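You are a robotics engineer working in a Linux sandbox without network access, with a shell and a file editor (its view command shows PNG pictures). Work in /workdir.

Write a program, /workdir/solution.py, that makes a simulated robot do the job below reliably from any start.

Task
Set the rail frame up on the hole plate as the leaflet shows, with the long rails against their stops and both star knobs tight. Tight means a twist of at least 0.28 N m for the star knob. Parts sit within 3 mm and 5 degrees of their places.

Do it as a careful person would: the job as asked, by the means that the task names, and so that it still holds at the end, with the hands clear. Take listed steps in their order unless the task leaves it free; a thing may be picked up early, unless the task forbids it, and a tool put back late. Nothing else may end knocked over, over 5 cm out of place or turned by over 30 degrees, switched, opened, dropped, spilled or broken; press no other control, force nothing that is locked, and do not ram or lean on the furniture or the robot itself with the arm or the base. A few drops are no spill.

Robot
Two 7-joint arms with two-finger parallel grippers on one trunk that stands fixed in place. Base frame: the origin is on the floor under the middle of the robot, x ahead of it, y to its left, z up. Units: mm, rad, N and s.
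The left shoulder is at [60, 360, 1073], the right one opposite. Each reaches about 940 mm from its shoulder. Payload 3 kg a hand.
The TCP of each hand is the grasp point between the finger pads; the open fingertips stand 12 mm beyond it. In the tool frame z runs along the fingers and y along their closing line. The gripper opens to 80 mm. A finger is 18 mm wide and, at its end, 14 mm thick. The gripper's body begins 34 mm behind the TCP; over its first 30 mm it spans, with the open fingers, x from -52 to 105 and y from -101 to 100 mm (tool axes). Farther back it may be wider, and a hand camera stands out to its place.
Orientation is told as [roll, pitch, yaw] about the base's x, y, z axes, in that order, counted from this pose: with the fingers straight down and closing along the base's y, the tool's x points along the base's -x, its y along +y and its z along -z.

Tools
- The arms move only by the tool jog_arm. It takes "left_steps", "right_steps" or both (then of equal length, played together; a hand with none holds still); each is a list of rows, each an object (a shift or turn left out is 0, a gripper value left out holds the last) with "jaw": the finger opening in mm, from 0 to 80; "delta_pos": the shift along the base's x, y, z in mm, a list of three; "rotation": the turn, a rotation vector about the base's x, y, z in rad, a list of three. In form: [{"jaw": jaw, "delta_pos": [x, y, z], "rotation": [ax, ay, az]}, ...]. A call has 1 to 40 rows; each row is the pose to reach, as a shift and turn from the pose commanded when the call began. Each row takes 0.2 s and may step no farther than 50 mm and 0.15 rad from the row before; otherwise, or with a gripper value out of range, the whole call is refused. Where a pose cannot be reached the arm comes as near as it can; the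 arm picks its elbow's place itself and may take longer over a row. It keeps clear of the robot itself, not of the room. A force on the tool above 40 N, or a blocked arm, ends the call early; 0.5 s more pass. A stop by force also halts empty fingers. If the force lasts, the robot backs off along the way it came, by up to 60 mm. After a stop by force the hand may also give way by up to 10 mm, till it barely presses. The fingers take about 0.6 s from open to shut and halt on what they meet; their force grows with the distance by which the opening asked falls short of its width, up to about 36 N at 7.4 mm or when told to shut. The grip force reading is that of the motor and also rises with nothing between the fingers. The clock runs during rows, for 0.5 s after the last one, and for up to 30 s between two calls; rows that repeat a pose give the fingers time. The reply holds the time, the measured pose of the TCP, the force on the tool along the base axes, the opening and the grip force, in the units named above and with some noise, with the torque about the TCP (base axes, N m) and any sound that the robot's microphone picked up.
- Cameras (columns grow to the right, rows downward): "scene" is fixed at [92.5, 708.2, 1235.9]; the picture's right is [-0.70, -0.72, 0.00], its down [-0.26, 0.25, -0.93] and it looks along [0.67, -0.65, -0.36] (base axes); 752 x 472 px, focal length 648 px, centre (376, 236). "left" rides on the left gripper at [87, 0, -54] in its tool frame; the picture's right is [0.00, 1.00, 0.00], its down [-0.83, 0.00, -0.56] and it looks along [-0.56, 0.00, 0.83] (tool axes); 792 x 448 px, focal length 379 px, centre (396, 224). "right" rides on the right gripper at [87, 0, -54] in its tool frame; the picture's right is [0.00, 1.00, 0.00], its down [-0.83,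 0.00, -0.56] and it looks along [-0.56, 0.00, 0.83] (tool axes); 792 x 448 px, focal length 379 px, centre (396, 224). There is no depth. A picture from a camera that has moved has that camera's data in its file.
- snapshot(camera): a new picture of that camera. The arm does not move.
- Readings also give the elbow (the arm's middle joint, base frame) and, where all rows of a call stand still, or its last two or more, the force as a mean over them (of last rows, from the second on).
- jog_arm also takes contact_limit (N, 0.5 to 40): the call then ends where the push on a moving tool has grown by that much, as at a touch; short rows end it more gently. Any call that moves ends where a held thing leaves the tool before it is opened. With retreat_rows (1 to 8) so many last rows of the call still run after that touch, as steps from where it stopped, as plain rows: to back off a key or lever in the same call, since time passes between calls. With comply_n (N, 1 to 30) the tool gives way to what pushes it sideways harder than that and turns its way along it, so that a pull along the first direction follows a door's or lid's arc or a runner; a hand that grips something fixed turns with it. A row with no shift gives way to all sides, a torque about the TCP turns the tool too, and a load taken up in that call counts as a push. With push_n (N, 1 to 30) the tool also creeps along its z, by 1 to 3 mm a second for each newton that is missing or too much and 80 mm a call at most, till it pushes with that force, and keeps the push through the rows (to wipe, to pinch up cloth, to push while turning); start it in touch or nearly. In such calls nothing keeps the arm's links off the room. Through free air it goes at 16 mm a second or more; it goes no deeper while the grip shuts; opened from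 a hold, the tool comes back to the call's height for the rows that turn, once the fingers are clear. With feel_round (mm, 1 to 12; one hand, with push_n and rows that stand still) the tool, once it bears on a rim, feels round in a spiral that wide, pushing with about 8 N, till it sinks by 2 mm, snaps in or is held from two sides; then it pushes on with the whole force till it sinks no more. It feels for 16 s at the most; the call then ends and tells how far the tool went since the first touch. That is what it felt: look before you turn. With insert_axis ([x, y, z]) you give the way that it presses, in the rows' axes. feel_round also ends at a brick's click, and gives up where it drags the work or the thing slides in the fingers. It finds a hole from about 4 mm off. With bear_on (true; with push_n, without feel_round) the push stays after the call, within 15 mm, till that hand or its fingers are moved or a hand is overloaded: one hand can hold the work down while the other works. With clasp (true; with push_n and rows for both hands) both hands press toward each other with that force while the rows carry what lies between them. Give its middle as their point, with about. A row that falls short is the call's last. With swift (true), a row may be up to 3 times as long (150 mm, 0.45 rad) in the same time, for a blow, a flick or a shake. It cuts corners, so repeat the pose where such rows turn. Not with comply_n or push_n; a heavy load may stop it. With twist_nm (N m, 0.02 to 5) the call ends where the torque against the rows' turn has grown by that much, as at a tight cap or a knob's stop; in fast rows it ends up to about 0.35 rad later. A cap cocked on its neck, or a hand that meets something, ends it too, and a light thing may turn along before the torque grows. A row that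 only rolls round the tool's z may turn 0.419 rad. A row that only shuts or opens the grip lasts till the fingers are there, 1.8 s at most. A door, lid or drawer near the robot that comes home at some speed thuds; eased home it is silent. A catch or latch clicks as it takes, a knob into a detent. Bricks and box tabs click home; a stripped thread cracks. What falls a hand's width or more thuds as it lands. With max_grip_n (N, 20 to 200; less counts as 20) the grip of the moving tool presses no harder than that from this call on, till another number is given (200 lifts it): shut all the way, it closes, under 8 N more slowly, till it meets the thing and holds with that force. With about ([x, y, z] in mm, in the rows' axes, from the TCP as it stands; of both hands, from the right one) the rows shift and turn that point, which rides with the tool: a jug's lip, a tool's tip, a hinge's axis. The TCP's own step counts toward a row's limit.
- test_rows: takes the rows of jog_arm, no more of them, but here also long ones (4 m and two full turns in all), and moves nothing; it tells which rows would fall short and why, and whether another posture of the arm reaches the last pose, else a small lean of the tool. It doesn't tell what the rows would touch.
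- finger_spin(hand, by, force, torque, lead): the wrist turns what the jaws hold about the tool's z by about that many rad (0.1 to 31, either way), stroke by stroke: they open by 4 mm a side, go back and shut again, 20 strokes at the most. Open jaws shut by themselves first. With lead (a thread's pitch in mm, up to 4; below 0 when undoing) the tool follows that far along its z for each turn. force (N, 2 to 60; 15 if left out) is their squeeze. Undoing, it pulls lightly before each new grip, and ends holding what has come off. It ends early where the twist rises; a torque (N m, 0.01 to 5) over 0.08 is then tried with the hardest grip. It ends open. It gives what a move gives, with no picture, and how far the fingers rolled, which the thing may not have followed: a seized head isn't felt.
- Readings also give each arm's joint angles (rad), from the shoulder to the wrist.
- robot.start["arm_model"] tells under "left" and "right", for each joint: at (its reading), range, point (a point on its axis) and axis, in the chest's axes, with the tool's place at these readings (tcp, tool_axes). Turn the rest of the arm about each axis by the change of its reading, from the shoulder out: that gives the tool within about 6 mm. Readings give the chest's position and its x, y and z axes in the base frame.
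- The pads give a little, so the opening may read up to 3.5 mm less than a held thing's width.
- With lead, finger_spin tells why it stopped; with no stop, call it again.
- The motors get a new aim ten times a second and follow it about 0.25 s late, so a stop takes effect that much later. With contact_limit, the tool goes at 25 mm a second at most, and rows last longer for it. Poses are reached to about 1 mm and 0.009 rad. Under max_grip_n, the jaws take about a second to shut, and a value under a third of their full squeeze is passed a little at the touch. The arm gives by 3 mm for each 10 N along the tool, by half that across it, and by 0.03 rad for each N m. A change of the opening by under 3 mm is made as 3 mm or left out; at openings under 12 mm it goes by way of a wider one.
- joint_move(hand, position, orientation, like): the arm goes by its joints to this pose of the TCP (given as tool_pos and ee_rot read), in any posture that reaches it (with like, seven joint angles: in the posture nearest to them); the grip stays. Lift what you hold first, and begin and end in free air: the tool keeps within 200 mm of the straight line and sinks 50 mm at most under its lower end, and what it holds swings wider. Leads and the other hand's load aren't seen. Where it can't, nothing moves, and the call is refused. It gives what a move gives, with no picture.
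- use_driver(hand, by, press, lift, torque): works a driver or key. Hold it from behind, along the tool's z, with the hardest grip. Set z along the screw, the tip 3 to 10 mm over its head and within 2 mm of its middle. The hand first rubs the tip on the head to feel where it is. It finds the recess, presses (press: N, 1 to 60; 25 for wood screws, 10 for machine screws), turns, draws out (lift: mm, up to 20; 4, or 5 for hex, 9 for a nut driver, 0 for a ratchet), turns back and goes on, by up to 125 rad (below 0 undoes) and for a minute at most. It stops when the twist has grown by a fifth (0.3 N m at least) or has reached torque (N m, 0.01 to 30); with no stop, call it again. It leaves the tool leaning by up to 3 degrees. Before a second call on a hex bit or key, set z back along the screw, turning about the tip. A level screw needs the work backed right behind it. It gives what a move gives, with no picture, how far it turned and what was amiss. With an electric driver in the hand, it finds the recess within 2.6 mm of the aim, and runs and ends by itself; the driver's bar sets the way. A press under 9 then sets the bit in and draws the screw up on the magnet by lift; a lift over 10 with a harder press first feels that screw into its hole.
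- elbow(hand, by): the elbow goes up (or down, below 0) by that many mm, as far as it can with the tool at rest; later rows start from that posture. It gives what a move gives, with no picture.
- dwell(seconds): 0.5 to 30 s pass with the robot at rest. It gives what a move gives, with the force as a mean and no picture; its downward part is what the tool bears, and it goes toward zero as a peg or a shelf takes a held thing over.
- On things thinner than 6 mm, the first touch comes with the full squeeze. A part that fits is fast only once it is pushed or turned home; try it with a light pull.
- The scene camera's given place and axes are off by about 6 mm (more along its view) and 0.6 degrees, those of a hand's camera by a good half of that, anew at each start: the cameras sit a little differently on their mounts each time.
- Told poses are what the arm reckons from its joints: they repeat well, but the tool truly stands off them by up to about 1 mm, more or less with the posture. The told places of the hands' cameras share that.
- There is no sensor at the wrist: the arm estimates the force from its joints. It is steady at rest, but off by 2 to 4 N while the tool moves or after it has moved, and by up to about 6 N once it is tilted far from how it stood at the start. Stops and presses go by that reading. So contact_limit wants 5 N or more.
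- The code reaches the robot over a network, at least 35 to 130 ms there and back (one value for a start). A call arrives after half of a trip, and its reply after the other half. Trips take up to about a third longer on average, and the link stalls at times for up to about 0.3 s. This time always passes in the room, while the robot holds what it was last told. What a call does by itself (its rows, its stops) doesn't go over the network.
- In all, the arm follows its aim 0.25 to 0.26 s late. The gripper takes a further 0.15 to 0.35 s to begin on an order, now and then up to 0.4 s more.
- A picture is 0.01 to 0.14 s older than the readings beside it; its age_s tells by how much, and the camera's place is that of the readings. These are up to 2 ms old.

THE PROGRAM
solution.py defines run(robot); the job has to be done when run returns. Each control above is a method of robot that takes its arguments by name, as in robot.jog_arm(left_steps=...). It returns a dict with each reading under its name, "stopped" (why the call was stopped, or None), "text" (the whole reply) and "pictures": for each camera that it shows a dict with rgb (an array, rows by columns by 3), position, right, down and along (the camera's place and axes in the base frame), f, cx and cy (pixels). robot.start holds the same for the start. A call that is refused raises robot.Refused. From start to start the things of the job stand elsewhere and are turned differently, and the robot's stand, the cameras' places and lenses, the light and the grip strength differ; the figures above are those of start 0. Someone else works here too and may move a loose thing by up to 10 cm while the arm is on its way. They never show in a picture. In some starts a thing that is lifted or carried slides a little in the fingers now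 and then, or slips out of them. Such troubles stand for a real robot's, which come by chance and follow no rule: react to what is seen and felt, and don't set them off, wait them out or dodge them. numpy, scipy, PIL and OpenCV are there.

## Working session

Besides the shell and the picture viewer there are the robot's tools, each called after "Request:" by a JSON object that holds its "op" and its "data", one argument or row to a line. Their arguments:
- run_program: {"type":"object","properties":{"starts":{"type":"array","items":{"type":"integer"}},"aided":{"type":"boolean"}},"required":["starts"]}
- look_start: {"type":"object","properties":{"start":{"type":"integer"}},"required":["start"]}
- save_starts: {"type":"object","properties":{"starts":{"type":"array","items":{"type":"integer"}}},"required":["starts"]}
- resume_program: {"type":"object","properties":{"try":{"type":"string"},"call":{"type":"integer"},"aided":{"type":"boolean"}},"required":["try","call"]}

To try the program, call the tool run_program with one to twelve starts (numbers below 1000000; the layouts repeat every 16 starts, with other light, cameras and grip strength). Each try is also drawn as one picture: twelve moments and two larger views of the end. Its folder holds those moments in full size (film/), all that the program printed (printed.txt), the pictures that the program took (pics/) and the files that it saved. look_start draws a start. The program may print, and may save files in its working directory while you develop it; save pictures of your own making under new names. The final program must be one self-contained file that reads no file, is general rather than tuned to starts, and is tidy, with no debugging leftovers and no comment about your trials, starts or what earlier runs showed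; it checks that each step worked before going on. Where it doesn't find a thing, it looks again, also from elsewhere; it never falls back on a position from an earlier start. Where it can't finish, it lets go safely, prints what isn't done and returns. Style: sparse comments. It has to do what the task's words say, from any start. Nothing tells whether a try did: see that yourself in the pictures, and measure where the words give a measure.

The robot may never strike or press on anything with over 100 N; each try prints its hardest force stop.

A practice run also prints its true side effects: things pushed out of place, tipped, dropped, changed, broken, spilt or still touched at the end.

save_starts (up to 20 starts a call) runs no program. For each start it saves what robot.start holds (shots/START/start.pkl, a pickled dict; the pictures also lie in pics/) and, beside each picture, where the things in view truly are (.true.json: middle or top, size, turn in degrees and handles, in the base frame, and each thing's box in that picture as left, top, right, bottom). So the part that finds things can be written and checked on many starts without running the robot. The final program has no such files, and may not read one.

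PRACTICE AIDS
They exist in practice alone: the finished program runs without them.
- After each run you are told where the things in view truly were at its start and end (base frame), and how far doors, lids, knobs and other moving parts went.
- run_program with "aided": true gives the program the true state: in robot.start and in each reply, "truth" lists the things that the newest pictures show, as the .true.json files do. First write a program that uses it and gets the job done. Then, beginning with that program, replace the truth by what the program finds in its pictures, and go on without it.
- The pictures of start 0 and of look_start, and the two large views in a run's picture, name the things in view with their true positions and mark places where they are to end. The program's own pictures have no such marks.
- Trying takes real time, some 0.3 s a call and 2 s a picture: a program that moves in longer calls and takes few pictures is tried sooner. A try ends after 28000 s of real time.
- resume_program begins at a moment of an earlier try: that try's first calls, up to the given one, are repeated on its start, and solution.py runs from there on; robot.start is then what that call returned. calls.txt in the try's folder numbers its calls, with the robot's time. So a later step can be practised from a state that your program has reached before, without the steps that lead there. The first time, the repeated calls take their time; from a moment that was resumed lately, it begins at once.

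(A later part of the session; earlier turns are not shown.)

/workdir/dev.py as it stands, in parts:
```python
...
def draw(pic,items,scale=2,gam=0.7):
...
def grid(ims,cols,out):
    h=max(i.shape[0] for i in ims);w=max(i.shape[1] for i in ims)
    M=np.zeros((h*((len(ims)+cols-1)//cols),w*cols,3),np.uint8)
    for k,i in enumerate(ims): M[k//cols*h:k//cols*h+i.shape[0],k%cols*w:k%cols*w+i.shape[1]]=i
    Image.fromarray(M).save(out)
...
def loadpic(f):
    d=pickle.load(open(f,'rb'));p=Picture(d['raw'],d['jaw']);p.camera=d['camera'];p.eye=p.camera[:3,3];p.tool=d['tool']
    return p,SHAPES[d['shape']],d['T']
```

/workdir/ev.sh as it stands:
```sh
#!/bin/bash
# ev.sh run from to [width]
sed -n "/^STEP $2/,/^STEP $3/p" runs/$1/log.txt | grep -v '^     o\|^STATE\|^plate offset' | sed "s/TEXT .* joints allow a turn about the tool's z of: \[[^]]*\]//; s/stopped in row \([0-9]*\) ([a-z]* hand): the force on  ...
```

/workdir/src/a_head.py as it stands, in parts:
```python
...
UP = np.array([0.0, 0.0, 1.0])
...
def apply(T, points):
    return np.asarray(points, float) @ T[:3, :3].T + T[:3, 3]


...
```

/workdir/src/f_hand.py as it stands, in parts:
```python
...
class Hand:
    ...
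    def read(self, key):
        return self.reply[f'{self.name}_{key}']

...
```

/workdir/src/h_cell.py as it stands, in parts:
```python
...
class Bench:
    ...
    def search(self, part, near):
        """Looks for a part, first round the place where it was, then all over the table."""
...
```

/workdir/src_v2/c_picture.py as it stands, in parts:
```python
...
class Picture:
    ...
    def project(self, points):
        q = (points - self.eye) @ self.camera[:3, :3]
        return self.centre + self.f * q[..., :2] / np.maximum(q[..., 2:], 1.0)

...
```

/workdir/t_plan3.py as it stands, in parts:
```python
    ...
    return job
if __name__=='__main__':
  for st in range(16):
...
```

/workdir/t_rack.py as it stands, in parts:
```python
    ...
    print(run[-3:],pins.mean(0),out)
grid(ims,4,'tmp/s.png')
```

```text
Setback: there is no way to grip the clamp bar.
Setback: there is no way to grip the clamp bar.
Setback: there is no way to grip the clamp bar.
Setback: there is no way to grip the clamp bar.
Setback: there is no way to grip the clamp bar.
left clamp bar FAILED it failed six times
Setback: there is no way to grip the clamp bar.
Setback: there is no way to grip the clamp bar.
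Setback: there is no way to grip the clamp bar.
Setback: there is no way to grip the clamp bar.
Setback: there is no way to grip the clamp bar.
Setback: there is no way to grip the clamp bar.
right clamp bar FAILED it failed six times
Setback: the washer does not sit on its place.
Setback: the washer does not sit on its place.
Setback: the washer does not sit on its place.
Setback: the washer does not sit on its place.
Setback: the washer does not sit on its place.
Setback: the washer does not sit on its place.
right washer FAILED it failed six times
Setback: the star knob could not be taken.
Setback: the star knob could not be taken.
Setback: the star knob could not be taken.
Setback: the star knob could not be taken.
Setback: the star knob could not be taken.
Setback: the star knob could not be taken.
right star knob FAILED it failed six times

start 213: the program ran to its end; ended at 1394 s after 565 calls; force stops 0; side effects: none; picture: runs/019_start213/film.png
truly, at the start (base frame, mm): stop pin middle [722.0, 290.0, 775.0], turned -76.0 degrees; stop pin middle [734.0, 241.0, 775.0], turned -76.0 degrees; stop pin middle [771.0, 302.0, 775.0], turned -76.0 degrees; stop pin middle [783.0, 253.0, 775.0], turned -76.0 degrees; stop pin middle [820.0, 314.0, 775.0], turned -76.0 degrees; stop pin middle [831.0, 265.0, 775.0], turned -76.0 degrees; earth post middle [880.0, 277.0, 778.0], turned -76.0 degrees; long frame rail middle [633.0, 203.0, 755.0], turned -95.0 degrees; short frame rail middle [688.0, -263.0, 755.0], turned 9.0 degrees; clamp bar middle [799.0, -404.0, 756.0], turned -13.0 degrees; thrust washer middle [668.0, -373.0, 754.0], turned -103.0 degrees; long frame rail middle [584.0, -139.0, 755.0], turned -85.0 degrees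; short frame rail middle [838.0, -302.0, 755.0], turned -2.0 degrees; clamp bar middle [786.0, -457.0, 756.0], turned -13.0 degrees; thrust washer middle [655.0, -426.0, 754.0], turned -103.0 degrees; star knob middle [678.0, 412.0, 757.0], turned -123.0 degrees
truly, at the end (base frame, mm): stop pin middle [880.0, 105.0, 777.0], turned -143.0 degrees; stop pin middle [680.0, -145.0, 777.0], turned -103.0 degrees; stop pin middle [680.0, 105.0, 777.0], turned -143.0 degrees; stop pin middle [830.0, 155.0, 777.0], turned -85.0 degrees; stop pin middle [730.0, 155.0, 777.0], turned -134.0 degrees; stop pin middle [880.0, -145.0, 777.0], turned -101.0 degrees; earth post middle [780.0, -196.0, 780.0], turned -120.0 degrees; long frame rail middle [712.0, -20.0, 783.0], turned -90.0 degrees; short frame rail middle [781.0, 55.0, 783.0], turned 0.0 degrees; clamp bar middle [780.0, -96.0, 804.0], turned 0.0 degrees; thrust washer middle [780.0, -95.0, 814.0], turned -82.0 degrees; long frame rail middle [848.0, -19.0, 783.0], turned 90.0 degrees; short frame rail middle [780.0, -95.0, 783.0], turned 0.0 degrees; clamp bar middle [780.0, 55.0, 804.0], turned 0.0 degrees; thrust washer middle [780.0, 54.0, 814.0], turned 1.0 degrees; star knob middle [780.0, 55.0, 835.0], turned 109.0 degrees
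Setback: DROP stop pin.
Setback: DROP earth post.
Setback: DROP short rail.
Setback: DROP long rail.
Setback: DROP washer.
Setback: DROP star knob.

start 214: the program ran to its end; ended at 6063 s after 3290 calls; force stops 4, the hardest at 51 N; side effects: fx earth on the floor; picture: runs/019_start214/film.png
truly, at the start (base frame, mm): stop pin middle [735.0, 298.0, 775.0], turned -106.0 degrees; stop pin middle [722.0, 250.0, 775.0], turned -106.0 degrees; stop pin middle [783.0, 285.0, 775.0], turned -106.0 degrees; stop pin middle [770.0, 236.0, 775.0], turned -106.0 degrees; stop pin middle [831.0, 271.0, 775.0], turned -106.0 degrees; stop pin middle [818.0, 223.0, 775.0], turned -106.0 degrees; earth post middle [866.0, 210.0, 778.0], turned -106.0 degrees; long frame rail middle [604.0, 155.0, 755.0], turned -88.0 degrees; short frame rail middle [681.0, -282.0, 755.0], turned 23.0 degrees; clamp bar middle [832.0, -427.0, 756.0], turned -23.0 degrees; thrust washer middle [708.0, -373.0, 754.0], turned -113.0 degrees; long frame rail middle [577.0, -215.0, 755.0], turned -92.0 degrees; short frame rail middle [843.0, -297.0, 755.0], turned 3.0 degrees; clamp bar middle [811.0, -477.0, 756.0], turned -23.0 degrees; thrust washer middle [686.0, -424.0, 754.0], turned -113.0 degrees; star knob middle [611.0, 375.0, 757.0], turned -110.0 degrees
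truly, at the end (base frame, mm): stop pin middle [680.0, -146.0, 777.0], turned -135.0 degrees; stop pin middle [880.0, 105.0, 777.0], turned -145.0 degrees; stop pin middle [830.0, 155.0, 777.0], turned -114.0 degrees; stop pin middle [680.0, 104.0, 777.0], turned -145.0 degrees; stop pin middle [880.0, -145.0, 777.0], turned -148.0 degrees; stop pin middle [730.0, 155.0, 777.0], turned -101.0 degrees; long frame rail middle [712.0, -19.0, 783.0], turned -90.0 degrees; short frame rail middle [720.0, -371.0, 767.0], turned -14.0 degrees; clamp bar middle [780.0, -95.0, 804.0], turned 0.0 degrees; long frame rail middle [848.0, -20.0, 783.0], turned 90.0 degrees; short frame rail middle [843.0, -295.0, 755.0], turned 3.0 degrees; clamp bar middle [781.0, 55.0, 804.0], turned 0.0 degrees; thrust washer middle [695.0, -238.0, 755.0], turned -1.0 degrees; star knob middle [780.0, 55.0, 835.0], turned -141.0 degrees; bar rest middle [793.0, -408.0, 748.0], turned -115.0 degrees
Setback: DROP stop pin.
Setback: DROP earth post.
Setback: the earth post slipped out of the fingers.
earth post FAILED the earth post was not found
Setback: DROP short rail.
Setback: the short rail could not be taken.
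Setback: the short rail could not be taken.
Setback: the short rail could not be taken.
Setback: the short rail could not be taken.
Setback: the short rail could not be taken.
left short rail FAILED it failed six times
Setback: the short rail could not be taken.
Setback: the short rail could not be taken.
Setback: the short rail could not be taken.
Setback: the short rail could not be taken.
Setback: the short rail could not be taken.
Setback: the short rail could not be taken.
right short rail FAILED it failed six times
Setback: the washer could not be taken.
Setback: the washer slipped out of the fingers.
Setback: there is no way to grip the washer.
Setback: there is no way to grip the washer.
Setback: there is no way to grip the washer.
Setback: there is no way to grip the washer.
left washer FAILED it failed six times
Setback: DROP washer.
right washer FAILED the washer was not found
Setback: DROP star knob.
Setback: the star knob could not be taken.
Setback: the star knob could not be taken.
Setback: the star knob could not be taken.
Setback: the star knob could not be taken.
Setback: the star knob could not be taken.
Setback: the star knob could not be taken.
right star knob FAILED it failed six times

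start 215: the program ran to its end; ended at 2607 s after 1114 calls; force stops 0; side effects: none; picture: runs/019_start215/film.png
truly, at the start (base frame, mm): stop pin middle [672.0, 285.0, 775.0], turned -77.0 degrees; stop pin middle [683.0, 236.0, 775.0], turned -77.0 degrees; stop pin middle [720.0, 296.0, 775.0], turned -77.0 degrees; stop pin middle [732.0, 247.0, 775.0], turned -77.0 degrees; stop pin middle [769.0, 307.0, 775.0], turned -77.0 degrees; stop pin middle [781.0, 259.0, 775.0], turned -77.0 degrees; earth post middle [829.0, 270.0, 778.0], turned -77.0 degrees; long frame rail middle [583.0, 215.0, 755.0], turned -92.0 degrees; short frame rail middle [717.0, -285.0, 755.0], turned -6.0 degrees; clamp bar middle [878.0, -370.0, 756.0], turned -4.0 degrees; thrust washer middle [744.0, -361.0, 754.0], turned -94.0 degrees; long frame rail middle [579.0, -175.0, 755.0], turned -91.0 degrees; short frame rail middle [836.0, -267.0, 755.0], turned 25.0 degrees; clamp bar middle [875.0, -425.0, 756.0], turned -4.0 degrees; thrust washer middle [740.0, -415.0, 754.0], turned -94.0 degrees; star knob middle [704.0, 403.0, 757.0], turned -92.0 degrees
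truly, at the end (base frame, mm): stop pin middle [880.0, 105.0, 777.0], turned -143.0 degrees; stop pin middle [680.0, -145.0, 777.0], turned -101.0 degrees; stop pin middle [680.0, 105.0, 777.0], turned -146.0 degrees; stop pin middle [830.0, 155.0, 777.0], turned -81.0 degrees; stop pin middle [730.0, 155.0, 777.0], turned -145.0 degrees; stop pin middle [880.0, -145.0, 777.0], turned -119.0 degrees; earth post middle [781.0, 219.0, 753.0], turned -79.0 degrees; long frame rail middle [712.0, -19.0, 783.0], turned -90.0 degrees; short frame rail middle [779.0, 55.0, 783.0], turned 1.0 degrees; clamp bar middle [780.0, -95.0, 804.0], turned 1.0 degrees; thrust washer middle [780.0, -95.0, 814.0], turned -73.0 degrees; long frame rail middle [848.0, -19.0, 783.0], turned -90.0 degrees; short frame rail middle [779.0, -95.0, 783.0], turned 180.0 degrees; clamp bar middle [781.0, 55.0, 804.0], turned 1.0 degrees; thrust washer middle [780.0, 55.0, 814.0], turned -54.0 degrees; star knob middle [780.0, 55.0, 835.0], turned -156.0 degrees
Setback: DROP stop pin.
Setback: DROP earth post.
Setback: the earth post could not be taken.
Setback: the earth post could not be taken.
Setback: the earth post could not be taken.
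Setback: the earth post could not be taken.
Setback: the earth post could not be taken.
earth post FAILED it failed six times
Setback: DROP short rail.
Setback: DROP clamp bar.
Setback: there is no way to grip the clamp bar.
Setback: DROP star knob.
Setback: the star knob cannot be passed from hand to hand.
Setback: the star knob cannot be passed from hand to hand.

start 217: the program ran to its end; ended at 2245 s after 961 calls; force stops 0; side effects: none; picture: runs/019_start217/film.png
truly, at the start (base frame, mm): stop pin middle [658.0, 269.0, 775.0], turned -86.0 degrees; stop pin middle [661.0, 219.0, 775.0], turned -86.0 degrees; stop pin middle [708.0, 272.0, 775.0], turned -86.0 degrees; stop pin middle [711.0, 222.0, 775.0], turned -86.0 degrees; stop pin middle [758.0, 275.0, 775.0], turned -86.0 degrees; stop pin middle [761.0, 225.0, 775.0], turned -86.0 degrees; earth post middle [811.0, 228.0, 778.0], turned -86.0 degrees; long frame rail middle [580.0, 168.0, 755.0], turned -94.0 degrees; short frame rail middle [722.0, -289.0, 755.0], turned 0.0 degrees; clamp bar middle [847.0, -400.0, 756.0], turned 4.0 degrees; thrust washer middle [712.0, -410.0, 754.0], turned -86.0 degrees; long frame rail middle [594.0, -186.0, 755.0], turned -83.0 degrees; short frame rail middle [855.0, -275.0, 755.0], turned -20.0 degrees; clamp bar middle [851.0, -455.0, 756.0], turned 4.0 degrees; thrust washer middle [716.0, -465.0, 754.0], turned -86.0 degrees; star knob middle [708.0, 406.0, 757.0], turned -114.0 degrees
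truly, at the end (base frame, mm): stop pin middle [880.0, 105.0, 777.0], turned -144.0 degrees; stop pin middle [680.0, -145.0, 777.0], turned -107.0 degrees; stop pin middle [680.0, 105.0, 777.0], turned 163.0 degrees; stop pin middle [830.0, 155.0, 777.0], turned -87.0 degrees; stop pin middle [730.0, 155.0, 777.0], turned -134.0 degrees; stop pin middle [880.0, -145.0, 777.0], turned -114.0 degrees; earth post middle [780.0, -195.0, 780.0], turned -25.0 degrees; long frame rail middle [580.0, 168.0, 755.0], turned -94.0 degrees; short frame rail middle [780.0, 55.0, 783.0], turned 0.0 degrees; clamp bar middle [847.0, -400.0, 756.0], turned 5.0 degrees; thrust washer middle [780.0, 56.0, 802.0], turned -48.0 degrees; long frame rail middle [708.0, -21.0, 784.0], turned -7.0 degrees; short frame rail middle [780.0, -95.0, 783.0], turned 0.0 degrees; clamp bar middle [780.0, -95.0, 804.0], turned 0.0 degrees; thrust washer middle [780.0, -95.0, 814.0], turned 51.0 degrees; star knob middle [780.0, 55.0, 835.0], turned -142.0 degrees
Setback: the stop pin slipped out of the fingers.
Setback: DROP stop pin.
Setback: DROP earth post.
Setback: DROP short rail.
Setback: the long rail slipped out of the fingers.
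Setback: the long rail cannot be passed from hand to hand.
far long rail FAILED there is no room to set the long rail down
While clearing away: there is no room to set the long rail down.
Setback: there is no way to grip the long rail.
Setback: there is no way to grip the long rail.
Setback: there is no way to grip the long rail.
Setback: there is no way to grip the long rail.
Setback: there is no way to grip the long rail.
Setback: there is no way to grip the long rail.
near long rail FAILED it failed six times
long rails against their stops ValueError zero-size array to reduction operation maximum which has no identity
Setback: there is no way to grip the clamp bar.
Setback: there is no way to grip the clamp bar.
Setback: there is no way to grip the clamp bar.
Setback: there is no way to grip the clamp bar.
Setback: there is no way to grip the clamp bar.
Setback: there is no way to grip the clamp bar.
left clamp bar FAILED it failed six times
Setback: the washer does not sit on its place.
Setback: the washer does not sit on its place.
Setback: the washer does not sit on its place.
Setback: the washer does not sit on its place.
Setback: the washer does not sit on its place.
Setback: the washer does not sit on its place.
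left washer FAILED it failed six times
Setback: the washer slipped out of the fingers.
long rails still against their stops ValueError zero-size array to reduction operation maximum which has no identity
Setback: there is no way to grip the star knob.
Setback: there is no way to grip the star knob.
Setback: there is no way to grip the star knob.
Setback: there is no way to grip the star knob.
Setback: there is no way to grip the star knob.
Setback: there is no way to grip the star knob.
right star knob FAILED it failed six times

start 218: the program ran to its end; ended at 2159 s after 966 calls; force stops 0; side effects: none; picture: runs/019_start218/film.png
truly, at the start (base frame, mm): stop pin middle [738.0, 317.0, 775.0], turned -109.0 degrees; stop pin middle [721.0, 269.0, 775.0], turned -109.0 degrees; stop pin middle [785.0, 300.0, 775.0], turned -109.0 degrees; stop pin middle [768.0, 253.0, 775.0], turned -109.0 degrees; stop pin middle [832.0, 284.0, 775.0], turned -109.0 degrees; stop pin middle [816.0, 237.0, 775.0], turned -109.0 degrees; earth post middle [863.0, 220.0, 778.0], turned -109.0 degrees; long frame rail middle [577.0, 203.0, 755.0], turned -89.0 degrees; short frame rail middle [700.0, -276.0, 755.0], turned -6.0 degrees; clamp bar middle [822.0, -394.0, 756.0], turned -11.0 degrees; thrust washer middle [689.0, -368.0, 754.0], turned -101.0 degrees; long frame rail middle [594.0, -209.0, 755.0], turned -96.0 degrees; short frame rail middle [821.0, -278.0, 755.0], turned 5.0 degrees; clamp bar middle [811.0, -448.0, 756.0], turned -11.0 degrees; thrust washer middle [679.0, -422.0, 754.0], turned -101.0 degrees; star knob middle [729.0, 436.0, 757.0], turned -60.0 degrees
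truly, at the end (base frame, mm): stop pin middle [680.0, -145.0, 777.0], turned -135.0 degrees; stop pin middle [880.0, 105.0, 777.0], turned -139.0 degrees; stop pin middle [830.0, 155.0, 777.0], turned -119.0 degrees; stop pin middle [680.0, 105.0, 777.0], turned -132.0 degrees; stop pin middle [880.0, -145.0, 777.0], turned -34.0 degrees; stop pin middle [730.0, 155.0, 777.0], turned -129.0 degrees; earth post middle [744.0, 225.0, 753.0], turned -111.0 degrees; long frame rail middle [712.0, -20.0, 783.0], turned -90.0 degrees; short frame rail middle [780.0, 55.0, 783.0], turned 180.0 degrees; clamp bar middle [781.0, -95.0, 804.0], turned 0.0 degrees; thrust washer middle [780.0, -95.0, 814.0], turned -76.0 degrees; long frame rail middle [848.0, -19.0, 783.0], turned 90.0 degrees; short frame rail middle [780.0, -95.0, 783.0], turned 0.0 degrees; clamp bar middle [780.0, 55.0, 804.0], turned 1.0 degrees; thrust washer middle [780.0, 55.0, 814.0], turned -71.0 degrees; star knob middle [780.0, 55.0, 835.0], turned -123.0 degrees
Setback: DROP stop pin.
Setback: the stop pin slipped out of the fingers.
Setback: DROP earth post.
Setback: there is no way to grip the fallen earth post.
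Setback: the earth post could not be taken.
Setback: the earth post could not be taken.
Setback: there is no way to grip the fallen earth post.
Setback: the earth post could not be taken.
earth post FAILED it failed six times
Setback: DROP short rail.
Setback: DROP clamp bar.
Setback: DROP star knob.

start 219: the program ran to its end; ended at 4024 s after 2309 calls; force stops 3, the hardest at 44 N; side effects: none; picture: runs/019_start219/film.png
truly, at the start (base frame, mm): stop pin middle [702.0, 307.0, 775.0], turned -97.0 degrees; stop pin middle [695.0, 258.0, 775.0], turned -97.0 degrees; stop pin middle [751.0, 301.0, 775.0], turned -97.0 degrees; stop pin middle [745.0, 252.0, 775.0], turned -97.0 degrees; stop pin middle [801.0, 295.0, 775.0], turned -97.0 degrees; stop pin middle [795.0, 245.0, 775.0], turned -97.0 degrees; earth post middle [844.0, 239.0, 778.0], turned -97.0 degrees; long frame rail middle [604.0, 229.0, 755.0], turned -86.0 degrees; short frame rail middle [706.0, -289.0, 755.0], turned 3.0 degrees; clamp bar middle [847.0, -412.0, 756.0], turned -10.0 degrees; thrust washer middle [714.0, -388.0, 754.0], turned -100.0 degrees; long frame rail middle [592.0, -192.0, 755.0], turned -82.0 degrees; short frame rail middle [906.0, -267.0, 755.0], turned 4.0 degrees; clamp bar middle [837.0, -466.0, 756.0], turned -10.0 degrees; thrust washer middle [704.0, -442.0, 754.0], turned -100.0 degrees; star knob middle [702.0, 424.0, 757.0], turned -80.0 degrees
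truly, at the end (base frame, mm): stop pin middle [680.0, -145.0, 777.0], turned -124.0 degrees; stop pin middle [880.0, 105.0, 777.0], turned -137.0 degrees; stop pin middle [830.0, 155.0, 777.0], turned -105.0 degrees; stop pin middle [680.0, 105.0, 777.0], turned -146.0 degrees; stop pin middle [880.0, -145.0, 777.0], turned -146.0 degrees; stop pin middle [730.0, 155.0, 777.0], turned -114.0 degrees; earth post middle [780.0, -195.0, 780.0], turned -169.0 degrees; long frame rail middle [717.0, 40.0, 811.0], turned -98.0 degrees; short frame rail middle [572.0, -47.0, 760.0], turned 178.0 degrees; clamp bar middle [847.0, -412.0, 756.0], turned -10.0 degrees; long frame rail middle [848.0, -19.0, 783.0], turned -90.0 degrees; short frame rail middle [781.0, -95.0, 783.0], turned -1.0 degrees; clamp bar middle [780.0, -95.0, 811.0], turned 10.0 degrees; thrust washer middle [780.0, 54.0, 772.0], turned -60.0 degrees; star knob middle [780.0, 55.0, 835.0], turned -116.0 degrees; star knob middle [671.0, 212.0, 757.0], turned -175.0 degrees
Setback: DROP stop pin.
Setback: DROP earth post.
Setback: DROP short rail.
Setback: the short rail could not be taken.
Setback: there is no way to grip the fallen short rail.
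Setback: there is no way to grip the fallen short rail.
Setback: there is no way to grip the fallen short rail.
Setback: the right hand did not get where it was sent.
left short rail FAILED it failed six times
Setback: the long rail could not be gripped at its end.
Setback: the long rail stuck on its way.
Setback: DROP long rail.
Setback: the other hand did not get hold of the long rail.
Setback: the left hand did not get where it was sent.
Setback: the long rail cannot be passed from hand to hand.
Setback: the long rail cannot be passed from hand to hand.
Setback: the long rail cannot be passed from hand to hand.
near long rail FAILED it failed six times
Setback: DROP clamp bar.
Setback: the clamp bar does not go into its place.
left clamp bar FAILED there is no room to set the clamp bar down
While clearing away: there is no room to set the clamp bar down.
Setback: the clamp bar does not go into its place.
right clamp bar FAILED there is no room to set the clamp bar down
While clearing away: there is no room to set the clamp bar down.
Setback: the washer does not sit on its place.
Setback: there is no way to grip the washer.
Setback: there is no way to grip the washer.
Setback: there is no way to grip the washer.
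Setback: there is no way to grip the washer.
Setback: there is no way to grip the washer.
left washer FAILED it failed six times
Setback: the washer does not go into its place.
Setback: the washer does not go into its place.
Setback: the washer does not go into its place.
Setback: the washer does not go into its place.
Setback: the washer does not go into its place.
Setback: the washer does not go into its place.
right washer FAILED it failed six times
Setback: DROP star knob.
Setback: the left hand did not get where it was sent.
Setback: the left hand did not get where it was sent.
Setback: the left hand did not get where it was sent.
Setback: the left hand did not get where it was sent.
Setback: the left hand did not get where it was sent.
right star knob FAILED it failed six times
the last check FAILED not seen in place: stop pin

start 221: the program ran to its end; ended at 1908 s after 851 calls; force stops 0; side effects: none; picture: runs/019_start221/film.png
truly, at the start (base frame, mm): stop pin middle [687.0, 294.0, 775.0], turned -89.0 degrees; stop pin middle [688.0, 244.0, 775.0], turned -89.0 degrees; stop pin middle [737.0, 295.0, 775.0], turned -89.0 degrees; stop pin middle [738.0, 245.0, 775.0], turned -89.0 degrees; stop pin middle [787.0, 297.0, 775.0], turned -89.0 degrees; stop pin middle [788.0, 247.0, 775.0], turned -89.0 degrees; earth post middle [838.0, 248.0, 778.0], turned -89.0 degrees; long frame rail middle [595.0, 167.0, 755.0], turned -85.0 degrees; short frame rail middle [701.0, -263.0, 755.0], turned -3.0 degrees; clamp bar middle [836.0, -425.0, 756.0], turned -26.0 degrees; thrust washer middle [714.0, -366.0, 754.0], turned -116.0 degrees; long frame rail middle [599.0, -202.0, 755.0], turned -91.0 degrees; short frame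 rail middle [850.0, -282.0, 755.0], turned 15.0 degrees; clamp bar middle [812.0, -475.0, 756.0], turned -26.0 degrees; thrust washer middle [690.0, -416.0, 754.0], turned -116.0 degrees; star knob middle [647.0, 423.0, 757.0], turned -72.0 degrees
truly, at the end (base frame, mm): stop pin middle [680.0, -145.0, 777.0], turned -109.0 degrees; stop pin middle [680.0, 105.0, 777.0], turned -146.0 degrees; stop pin middle [830.0, 155.0, 777.0], turned -91.0 degrees; stop pin middle [730.0, 155.0, 777.0], turned -79.0 degrees; stop pin middle [880.0, -145.0, 777.0], turned -123.0 degrees; earth post middle [780.0, -195.0, 780.0], turned 148.0 degrees; long frame rail middle [712.0, -19.0, 783.0], turned -90.0 degrees; short frame rail middle [780.0, 54.0, 783.0], turned 180.0 degrees; clamp bar middle [780.0, -95.0, 804.0], turned 0.0 degrees; thrust washer middle [780.0, -95.0, 814.0], turned -59.0 degrees; long frame rail middle [848.0, -20.0, 783.0], turned 90.0 degrees; short frame rail middle [780.0, -96.0, 783.0], turned 0.0 degrees; clamp bar middle [781.0, 55.0, 804.0], turned 0.0 degrees; thrust washer middle [780.0, 55.0, 814.0], turned -86.0 degrees; star knob middle [780.0, 55.0, 835.0], turned 166.0 degrees; star knob middle [934.0, 227.0, 757.0], turned 155.0 degrees
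Setback: DROP stop pin.
Setback: DROP earth post.
Setback: there is no way to grip the fallen earth post.
Setback: there is no way to grip the fallen earth post.
Setback: there is no way to grip the fallen earth post.
Setback: DROP short rail.
Setback: DROP washer.
Setback: DROP star knob.
Setback: the right hand did not get where it was sent.
Setback: the right hand did not get where it was sent.
Setback: the right hand did not get where it was sent.
Setback: the right hand did not get where it was sent.
Setback: the right hand did not get where it was sent.
right star knob FAILED it failed six times
While clearing away: the right hand did not get where it was sent.
Setback: the right hand did not get where it was sent.
Setback: the right hand did not get where it was sent.
Setback: the right hand did not get where it was sent.
Setback: the right hand did not get where it was sent.
Setback: the right hand did not get where it was sent.
Setback: the right hand did not get where it was sent.
the last check FAILED it failed six times
While clearing away: the right hand did not get where it was sent.
While clearing away: the right hand did not get where it was sent.

start 223: the program ran to its end; ended at 1890 s after 784 calls; force stops 0; side effects: none; picture: runs/019_start223/film.png
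truly, at the start (base frame, mm): stop pin middle [746.0, 323.0, 775.0], turned -104.0 degrees; stop pin middle [734.0, 274.0, 775.0], turned -104.0 degrees; stop pin middle [795.0, 310.0, 775.0], turned -104.0 degrees; stop pin middle [782.0, 262.0, 775.0], turned -104.0 degrees; stop pin middle [843.0, 298.0, 775.0], turned -104.0 degrees; stop pin middle [831.0, 249.0, 775.0], turned -104.0 degrees; earth post middle [879.0, 237.0, 778.0], turned -104.0 degrees; long frame rail middle [571.0, 136.0, 755.0], turned -91.0 degrees; short frame rail middle [708.0, -288.0, 755.0], turned 6.0 degrees; clamp bar middle [834.0, -393.0, 756.0], turned 20.0 degrees; thrust washer middle [707.0, -439.0, 754.0], turned -70.0 degrees; long frame rail middle [596.0, -216.0, 755.0], turned -83.0 degrees; short frame rail middle [828.0, -285.0, 755.0], turned 20.0 degrees; clamp bar middle [853.0, -444.0, 756.0], turned 20.0 degrees; thrust washer middle [726.0, -491.0, 754.0], turned -70.0 degrees; star knob middle [744.0, 421.0, 757.0], turned -101.0 degrees
truly, at the end (base frame, mm): stop pin middle [680.0, -145.0, 777.0], turned -162.0 degrees; stop pin middle [880.0, 105.0, 777.0], turned -145.0 degrees; stop pin middle [830.0, 155.0, 777.0], turned -110.0 degrees; stop pin middle [680.0, 105.0, 777.0], turned -144.0 degrees; stop pin middle [880.0, -145.0, 777.0], turned -146.0 degrees; stop pin middle [730.0, 155.0, 777.0], turned -134.0 degrees; earth post middle [853.0, 202.0, 763.0], turned 128.0 degrees; long frame rail middle [712.0, -20.0, 783.0], turned 90.0 degrees; short frame rail middle [780.0, 55.0, 783.0], turned 0.0 degrees; clamp bar middle [780.0, 55.0, 804.0], turned 1.0 degrees; long frame rail middle [848.0, -19.0, 783.0], turned -90.0 degrees;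 short frame rail middle [780.0, -94.0, 783.0], turned 0.0 degrees; clamp bar middle [780.0, -94.0, 804.0], turned 0.0 degrees; thrust washer middle [780.0, -95.0, 814.0], turned -42.0 degrees; star knob middle [780.0, 55.0, 835.0], turned -173.0 degrees; star knob middle [780.0, -95.0, 835.0], turned -87.0 degrees
Setback: DROP stop pin.
Setback: the stop pin slipped out of the fingers.
Setback: DROP earth post.
Setback: the earth post slipped out of the fingers.
earth post FAILED the earth post was not found
Setback: DROP short rail.
Setback: DROP long rail.
Setback: the long rail slipped out of the fingers.
Setback: the long rail slipped out of the fingers.
Setback: DROP clamp bar.
Setback: DROP star knob.
```

```bash
cd /workdir; cat > t_drops.py <<'E'
import sys,re,glob
for d in sorted(glob.glob('runs/%s_*'%sys.argv[1])):
    L=open(d+'/log.txt').read().split('\n')
    steps=[i for i,l in enumerate(L) if l.startswith('STEP')]+[len(L)]
    for a,b in zip(steps,steps[1:]):
        blk=L[a:b]
        if not any(l.startswith('DROP') or 'slipped' in l for l in blk): continue
        if len(sys.argv)>2 and sys.argv[2] not in L[a]: continue
        ex=[l for l in blk if l.startswith('examine')]
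        good=[l for l in ex if float(re.search(r'\] ([\d.]+) \[np',l)[1])>0.35 and l.endswith('False')]
        f=lambda s:re.sub(r' +',' ',re.sub(r'(\d)\.\d*(?=[ \]])',r'\1',s))
        g=re.search(r'-> (\[.*?\]) axis (\[.*?\]) ([\d.]+)',good[0]) if good else None
        print(d[-3:],L[a][5:22].rsplit(' ',1)[0],'FAIL' if any(l.startswith('FAILED') for l in blk) else 'ok','nex',len(ex),'sb',sum(l.startswith('SETBACK') for l in blk),
          f(' '.join(l[l.index('['):] for l in blk if l.startswith('DROP'))),(f(g[1]),g[2],g[3]) if g else None)
E
python t_drops.py 019 | sort -k2,3 -s | grep -v 'stop pin'
```

```text
208 earth post FAIL nex 38 sb 1 [ 58 246 134] None
209 earth post ok nex 7 sb 5 [ 17 147 135] ('[ 89 232 -13]', '[-0.99 -0.12 -0.06]', '0.5')
210 earth post FAIL nex 5 sb 6 [ 82 289 135] ('[140 272 -13]', '[-0.04  1.   -0.07]', '0.69')
212 earth post FAIL nex 5 sb 6 [-54 27 134] ('[ 3 37 14]', '[ 0.99  0.13 -0.06]', '0.66')
213 earth post ok nex 1 sb 1 [-55 46 135] ('[-56 45 -0]', '[0. 0. 1.]', '0.67')
214 earth post FAIL nex 20 sb 2 [ 62 198 134] ('[ 62 222 12]', '[ 0.01  1.   -0.05]', '0.62')
215 earth post FAIL nex 51 sb 6 [ 19 228 135] ('[ 32 246 -12]', '[-0.97 -0.24 -0.06]', '0.68')
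217 earth post ok nex 1 sb 1 [ 3 191 135] ('[ 4 179 17]', '[-0.07 -0.98 -0.17]', '0.7')
218 earth post FAIL nex 50 sb 6 [ 1 121 135] ('[-66 255 -12]', '[ 0.94 -0.33 -0.07]', '0.52')
219 earth post ok nex 1 sb 1 [-42 74 135] ('[-53 86 14]', '[-1.   -0.01 -0.06]', '0.59')
221 earth post ok nex 16 sb 4 [ 44 243 135] ('[ 51 231 -11]', '[-1.    0.04 -0.09]', '0.52')
223 earth post FAIL nex 32 sb 2 [ 86 239 134] ('[ 66 249 11]', '[-0.56 -0.67 -0.49]', '0.69')
209 far long rail FAIL nex 41 sb 1 [-160 -182 134] ('[135 -23 -6]', '[ 0.98 -0.09  0.17]', '0.51')
213 far long rail ok nex 1 sb 1 [-195 -120 135] ('[-194 -119 -28]', '[0. 0. 1.]', '0.84')
217 far long rail FAIL nex 13 sb 2  ('[-227 -169 -18]', '[0.14 0.01 0.99]', '0.38')
223 far long rail ok nex 1 sb 1 [ -35 -170 135] ('[ -46 -271 -23 ]', '[0.07 0.24 0.97]', '0.82')
218 left clamp bar ok nex 1 sb 1 [ 5 -21 135] ('[ 5 -21 31 ]', '[0. 0. 1.]', '0.58')
219 left clamp bar FAIL nex 1 sb 2 [ 55 -438 134] ('[ 55 -438 -18]', '[ 0. -0.  1.]', '0.87')
223 left clamp bar ok nex 1 sb 1 [ 8 2 135] ('[ 4 3 30]', '[ 0. -0.  1.]', '0.76')
208 left short rail ok nex 1 sb 1 [ -83 -258 134] ('[ -71 -257 -28]', '[0. 0. 1.]', '0.9')
210 left short rail ok nex 2 sb 1 [ -75 -302 134] ('[ -63 -302 -28]', '[ 0. -0.  1.]', '0.87')
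213 left short rail ok nex 1 sb 1 [-41 7 135 ] ('[-40 3 -0]', '[ 0. -0.  1.]', '0.84')
214 left short rail FAIL nex 157 sb 6 [ -97 -220 134] ('[ -88 -400 5]', '[ 0.53  0.84 -0.06]', '0.36')
217 left short rail ok nex 1 sb 1 [ -65 -237 135] ('[ -77 -262 -28]', '[0. 0. 1.]', '0.83')
218 left short rail ok nex 1 sb 1 [-53 -96 135] ('[ 16 -212 0]', '[-0.01  0.04  1.  ]', '0.82')
219 left short rail FAIL nex 197 sb 6 [-42 -68 135] ('[ 95 -106 31]', '[ 1.   -0.   -0.01]', '0.54')
223 left short rail ok nex 1 sb 1 [-33 -31 134] ('[-21 -32 -0]', '[-0.  0.  1.]', '0.8')
208 left star knob FAIL nex 11 sb 6 [-31 359 135] ('[ 89 445 -18]', '[-0.04  0.91  0.41]', '0.65')
209 left star knob FAIL nex 40 sb 2 [-35 140 134] ('[ 48 135 -20]', '[ 0. -0.  1.]', '0.53')
210 left star knob FAIL nex 84 sb 3  ('[-28 386 -4]', '[ 0.18 -0.85  0.49]', '0.42')
213 left star knob ok nex 1 sb 1 [-19 141 134] ('[-18 144 -0 ]', '[ 0. -0.  1.]', '0.63')
214 left star knob ok nex 2 sb 1 [-163 383 135] ('[-168 395 -29]', '[0. 0. 1.]', '0.73')
223 left star knob ok nex 1 sb 1 [-35 430 134 ] ('[-34 430 -27]', '[0. 0. 1.]', '0.72')
210 left washer ok nex 1 sb 1 [ -49 -348 135] ('[ -49 -351 -24]', '[0.08 0.21 0.97]', '0.72')
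213 left washer ok nex 1 sb 1 [-123 -406 134] ('[-141 -424 -25]', '[ 0.02 -0.2   0.98]', '0.64')
214 left washer FAIL nex 22 sb 6  ('[ -95 -407 -21]', '[0.16 0.26 0.95]', '0.48')
219 near long rail FAIL nex 1 sb 6 [-92 42 134] ('[-65 103 49]', '[ 0.99 -0.09 -0.08]', '0.62')
223 near long rail ok nex 2 sb 2  ('[-212 156 -27]', '[ 0. -0.  1.]', '0.88')
215 right clamp bar ok nex 3 sb 2 [ 36 -177 135] ('[ 36 -185 0]', '[0. 0. 1.]', '0.94')
209 right short rail ok nex 3 sb 2 [ 37 -195 135] ('[ 69 -247 -28]', '[-0.  0.  1.]', '0.89')
212 right short rail ok nex 1 sb 1 [ 40 -238 134] ('[ 76 -234 -28]', '[-0.  0.  1.]', '0.87')
215 right short rail ok nex 1 sb 1 [ 33 -217 134] ('[ 25 -300 -25]', '[0.01 0.06 1.  ]', '0.88')
221 right short rail ok nex 1 sb 1 [ 71 -242 134] ('[ 60 -245 -27]', '[-0. -0.  1.]', '0.86')
210 right star knob ok nex 1 sb 2 [ 65 409 135] ('[ 67 410 -28]', '[0. 0. 1.]', '0.71')
215 right star knob ok nex 3 sb 3 [ 27 430 135] ('[ 31 435 -28]', '[0. 0. 1.]', '0.66')
218 right star knob ok nex 1 sb 1 [ 34 433 134] ('[ 34 434 -28]', '[0. 0. 1.]', '0.7')
219 right star knob FAIL nex 30 sb 6 [-19 254 134] ('[-104 222 -27]', '[0.08 0.29 0.95]', '0.37')
221 right star knob FAIL nex 28 sb 6 [114 356 135] None
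208 right washer FAIL nex 5 sb 6 [ -16 -123 134] ('[ -17 -124 -0]', '[0. 0. 1.]', '0.71')
209 right washer ok nex 2 sb 1 [ -91 -379 135] ('[ -91 -379 -22]', '[0. 0. 1.]', '0.7')
214 right washer FAIL nex 8 sb 1 [ -85 -213 134] ('[ -94 -225 -26]', '[ 0. -0.  1.]', '0.57')
217 right washer ok nex 1 sb 1  ('[ -53 -427 -20]', '[0.11 0.1  0.99]', '0.7')
221 right washer ok nex 1 sb 1 [ -45 -263 135] ('[ -45 -263 -27]', '[0. 0. 1.]', '0.65')
```

```bash
cd /workdir && cat > t_case.py <<'E'
from dev import *
def block(run,step):
    L=open('runs/'+run+'/log.txt').read().split('\n')
    a=[i for i,l in enumerate(L) if l.startswith('STEP '+step)][0]
    b=([i for i,l in enumerate(L) if l.startswith('STEP') and i>a]+[len(L)])[0]
    return L[a:b]
def crop(f,at=None,w=330,h=240,show=True):
    p,shape,T=loadpic(f)
    im=draw(p,[(shape,T)] if show else [],1.5)
    u=(p.project(apply(T,shape.height/2*UP) if at is None else np.array(at,float))*1.5).astype(int)
    x=int(np.clip(u[0]-w//2,0,im.shape[1]-w));y=int(np.clip(u[1]-h//2,0,im.shape[0]-h))
    return im[y:y+h,x:x+w].copy()
if __name__=='__main__':
  ims=[]
  for run,step,at in [('208','earth',(86,218,-4)),('210','earth',None),('212','earth',None),('214','earth',None),('215','earth',None),('218','earth',None),('223','earth',(73,222,-5)),('221','earth',None),('214','left short',(-60,-351,0)),('219','left short',None),('208','left star',None),('209','left star',(48,135,17)),('210','left star',(-26,372,0)),('219','right star',(-109,232,-11)),('221','right star',(154,247,-11)),('214','left washer',None),('208','right washer',None),('214','right washer',None),('217','far long',None),('219','near long',None)]:
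    run='019_start'+run;B=block(run,step)
    fs=[l.strip() for l in B if l.strip().endswith(('examine_earth','examine_short','examine_star','examine_washer','examine_long'))]
    fs=['runs/%s/%s.pkl'%(run,f) for f in fs]
    if at is None: f=fs[1]
    else:
        def d(f):
            p,s,T=loadpic(f);return np.linalg.norm(p.project(np.array(at,float))-p.centre)
        f=min(fs[:24],key=d)
    im=crop(f,at);cv2.putText(im,run[-3:]+' '+step,(3,14),0,0.5,(255,255,0),1);ims.append(im)
  grid(ims,5,'tmp/s.png')
E
python t_case.py
```

```text
(no output)
```

View /workdir/tmp/s.png

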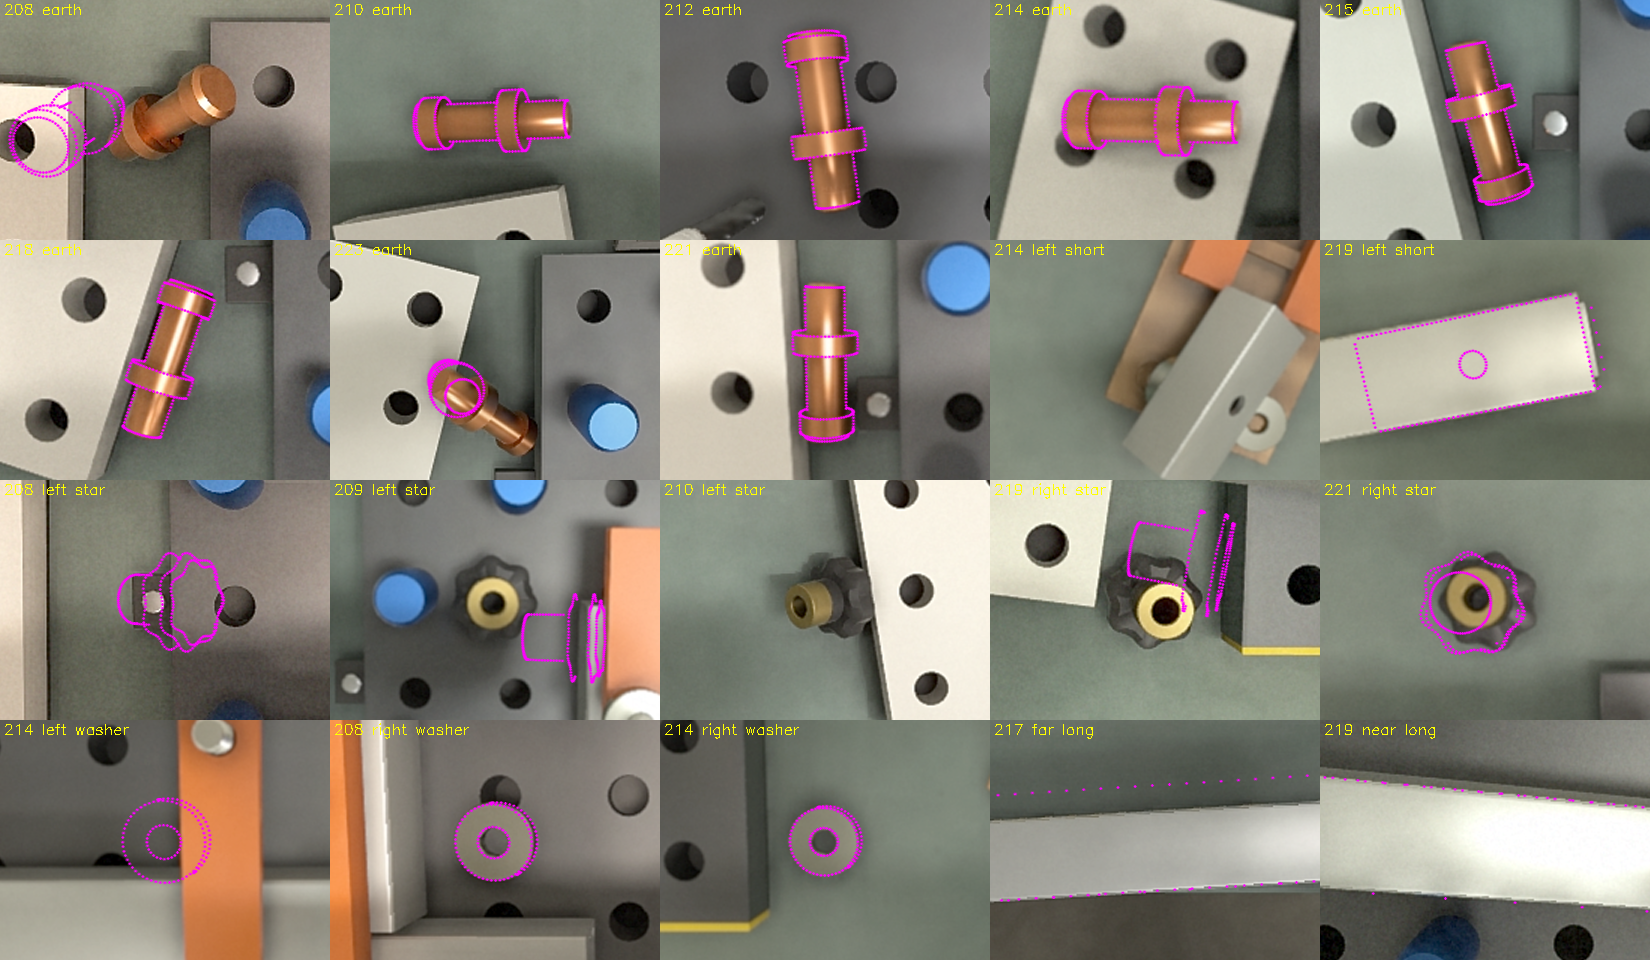

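```bash
cd /workdir && cat > t_slips.py <<'E'
import sys,re,glob
import numpy as np
for d in sorted(glob.glob('runs/01[3789]_*')+glob.glob('runs/02*')):
    L=open(d+'/log.txt').read().split('\n')
    for i,l in enumerate(L):
        if l.startswith('SETBACK') and 'slipped' in l:
            J=[m for m in L[:i] if ' jog ' in m]
            k=len(J)-1
            while k>0 and not (' jog 2 ' in J[k] and float(re.search(r'jaw \S+ (\S+)',J[k])[1])>15 and float(re.search(r'jaw \S+ (\S+)',J[k-1])[1])<5): k-=1
            P=lambda m:np.array(re.search(r'\[([^\]]*)\] F',m)[1].split(),float)
            ex=[m for m in L[i:i+60] if m.startswith('examine')]
            g=re.search(r'-> (\[.*?\]) axis (\[.*?\]) ([\d.]+)',ex[0]) if ex else None
            print(d[5:8],d[-3:],l[12:22],'from',P(J[k]).round(),'moved',(P(J[-1])-P(J[k])).round(),'calls',len(J)-1-k,(np.array(g[1][1:-1].split(),float).round(),g[2]) if g else '')
E
python t_slips.py
```

```text
013 193 stop pin s from [ 46. 314.  26.] moved [ 0.  0. 27.] calls 1 
013 196 stop pin s from [ 26. 269.  26.] moved [ 0. -0. 27.] calls 1 
013 198 stop pin s from [ 51. 292.  26.] moved [ 1. -0. 28.] calls 1 
013 198 washer sli from [ -72. -352.   -9.] moved [ 14.  54. 144.] calls 2 
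013 202 star knob  from [ 42. 447.   2.] moved [-20. -41. 133.] calls 2 
013 205 earth post from [-100.  -25.   38.] moved [  8. -12.  97.] calls 2 
013 207 short rail from [ -14. -313.    1.] moved [  2. 238. 102.] calls 2 
017 193 stop pin s from [ 45. 314.  25.] moved [ 1. -0. 28.] calls 1 (array([-49., 253., -22.]), '[ 0. -0.  1.]')
017 204 earth post from [ 71. 290.  36.] moved [-0. -0. 26.] calls 1 (array([ 71., 290., -23.]), '[0. 0. 1.]')
017 204 earth post from [-101.  -26.   38.] moved [ 0.  0. 27.] calls 1 (array([-100.,  -26.,  -21.]), '[0. 0. 1.]')
018 204 stop pin s from [-100.  -26.   28.] moved [  1. -20. 106.] calls 2 (array([-109.,  -24.,   10.]), '[-0.41  0.91  0.02]')
019 210 stop pin s from [-100.  -25.   28.] moved [ 10.  -5. 107.] calls 2 (array([-94., -28.,  14.]), '[ 0.87 -0.48 -0.02]')
019 210 star knob  from [-38. 411.   0.] moved [ -1.  -0. 131.] calls 2 (array([-29., 386.,  -4.]), '[ 0.18 -0.85  0.49]')
019 214 earth post from [ 63. 247.  14.] moved [-133. -228.  171.] calls 3 (array([ -68., -319.,   20.]), '[-0.07 -0.07  0.99]')
019 214 washer sli from [ -84. -384.   -3.] moved [ 14.  79. 139.] calls 2 (array([ -94., -226.,  -27.]), '[ 0. -0.  1.]')
019 217 stop pin s from [-72. 292.  26.] moved [-0.  0. 27.] calls 1 (array([-72., 292., -22.]), '[ 0. -0.  1.]')
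019 217 long rail  from [-186. -169.    0.] moved [ 15.   1. 135.] calls 2 (array([-227., -170.,  -18.]), '[0.14 0.01 0.99]')
019 217 washer sli from [ -64. -445.   -8.] moved [ -1.   1. 136.] calls 2 (array([ -54., -427.,  -21.]), '[0.11 0.1  0.99]')
019 218 stop pin s from [-44.   4.  17.] moved [ 0.  0. 27.] calls 1 (array([-71.,  30.,  13.]), '[ 1.    0.02 -0.02]')
019 223 stop pin s from [-39. 300.  47.] moved [ -5. -32.  89.] calls 2 (array([-38., 296.,  -1.]), '[ 0. -0.  1.]')
019 223 earth post from [ 62. 244.  13.] moved [  0.   1. 122.] calls 2 (array([ 75., 228.,  52.]), '[-0.08  0.01 -1.  ]')
019 223 long rail  from [-209.  157.    1.] moved [ -0.   0. 128.] calls 2 (array([-212.,  157.,  -28.]), '[ 0. -0.  1.]')
019 223 long rail  from [-213.  166.    1.] moved [  3.  -3. 134.] calls 2 (array([-202.,  157.,  -28.]), '[ 0.01 -0.01  1.  ]')
```

```bash
cd /workdir && ./ev.sh 019_start215 earth 'left short' 150 | sed -n '14,32p'; ./ev.sh 019_start214 earth 'left short' 170 | sed -n '14,36p' | cut -c1-170;  ./ev.sh 019_start221 'right star' 'the last' 250 | grep -B3 'SETBACK the right' | head -9
```

```text
 | heard: thud
 TRUTH earth post [ 1. 239. -15.] -79.0 tilt 93
SETBACK DROP earth post
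 337.2 l jog 3 [-11. 228.68 189.38] F [0.3, 1.7, 0.3] jaw 79.6 0.1 
refind star knob [ 31.61 435.32 -28.3 ] [ 0.37 -0.22 -0.14] 0.67 True
refind star knob [-76.35 423.39 -28.34] [ 0.24 -0.12 -0.15] 0.67 True
refind pin rack [-29.45 297.31 -27.57] [ 0.38 -0.46 0.17] 0.89 True
 341.5 l jog 3 [-28.96 178.51 135.29] F [2.0, 2.7, 1.0] jaw 79.6 0.1 
 343.4 l jog 5 [-29. 299.87 134.89] F [0.7, 0.1, -0.2] jaw 79.6 0.2 
examine earth post [ 31.72 246.89 -13.72] -> [ 32.05 246.8 -12.52] axis [-0.97 -0.24 -0.06] 0.68 [np.True_, np.True_, np.True_] False
 350.6 l jog 25 [ 0.11 239.19 34.54] F [0.9, 1.3, 0.7] jaw 74.7 0.2 
refind earth post [ 32.1 247.22 -12.82] [ 0.05 0.42 -0.3 ] 0.26 False
 352.4 l jog 5 [ 0.16 238.86 135.12] F [0.9, 1.0, -0.5] jaw 74.7 0.1 
 357.3 l jog 21 [ 2.66 246.86 190.32] F [0.7, 3.2, -1.4] jaw 79.6 0.0 
refind star knob [ 31.44 435.66 -28.4 ] [-0.16 0.34 -0.1 ] 0.63 True
refind pin rack [-29.48 297.41 -27.26] [-0.02 0.1 0.31] 0.85 True
 361.9 l jog 5 [-29.44 179.13 134.79] F [1.7, 2.3, 1.2] jaw 79.6 0.2 
 363.6 l jog 5 [-29.82 299.23 134.8 ] F [1.3, -1.5, -0.1] jaw 79.6 0.1 
examine earth post [ 31.43 246.89 -14.43] -> [ 31.83 246.87 -13.21] axis [-0.97 -0.24 -0.05] 0.7 [np.True_, np.True_, np.True_] False
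 TRUTH earth post [ 63. 255. 11.] 170.0 tilt 93
SETBACK DROP earth post
 485.2 l jog 3 [ 32.07 198.48 189.88] F [0.3, -0.4, -0.9] jaw 79.9 0.2 
refind star knob [-24.25 421.44 -28.49] [-0.38 -0.02 -0.14] 0.64 True
 489.5 l jog 3 [ 33.74 195.19 134.86] F [-0.1, -1.1, -0.3] jaw 79.9 0.0 
 491.2 l jog 5 [ 32.88 316.03 134.91] F [0.5, -0.6, -0.5] jaw 79.9 0.0 
examine earth post [ 62.53 223.68 10.36] -> [ 62.96 222.96 12.55] axis [ 0.01 1. -0.05] 0.62 [np.True_, np.True_, np.True_] False
 497.3 l jog 21 [ 63.07 247.4 57.35] F [-0.3, -0.9, -0.2] jaw 37.4 0.0 
refind earth post [ 62.91 223.05 12.13] [-0.05 0.09 -0.43] 0.69 True
 498.8 l jog 4 [ 63.13 246.71 35.06] F [1.4, 0.2, -0.1] jaw 37.4 0.1 
 500.5 l jog 6 c9.0 [ 63.43 247.01 14.26] F [0.1, 0.0, 0.1] jaw 37.4 0.1 
 501.9 l jog 2 [ 63.43 246.91 14.46] F [-0.1, -0.2, 0.1] jaw 25.2 23.0 
 503.4 l jog 5 [ 62.93 246.91 41.76] F [1.0, -0.6, -1.4] jaw 25.2 23.1 
 504.9 l jog 5 [ 63.23 246.91 134.66] F [1.7, -0.2, -2.7] jaw 25.2 23.2 
grip earth post [0.19 0.08 0.21] [-0.11 -8.64 3.09] 0.84 0.87
meeting [-85.1 -9.81 191.08] [ 0.12 -0.8 -0.58] [-105.78 -30.44 209.02] [ 0.12 0.8 -0.58] (np.float64(570.1972895552169), np.float64(-1.125125692494645)) (np.float64(522.
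 511.7 l jog 31 [-69.13 18.86 185.03] F [0.8, -0.4, 0.1] jaw 0.0 15.9 stopped in row 27 (left hand): the held thing left the tool; the commanded pose is now the measured 
 | heard: thud | stopped in row 27 (left hand): the held thing left the tool; the commanded pose is now the measured one
SETBACK the earth post slipped out of the fingers
 519.8 l jog 38 [-98.83 18.28 190.73] F [0.8, -0.5, -1.2] jaw 79.6 0.1 
 | heard: thud
 531.4 l jog 40 [-276.51 414.87 247.36] F [1.5, 0.5, 0.2] jaw 79.6 0.1 
 533.8 l jog 9 [-310.07 490.79 259.06] F [1.2, 0.0, -0.2] jaw 79.6 0.1 
 
 1881.1 r jog 6 [ -80.55 -374.52 169.28] F [-2.6, 1.3, -0.3] jaw 79.8 0.1 
 
SETBACK the right hand did not get where it was sent
--
 
 1883.7 r jog 40 [ -97.46 -383. 175.78] F [-2.1, 2.1, -1.5] jaw 79.8 0.0 
 
SETBACK the right hand did not get where it was sent
```

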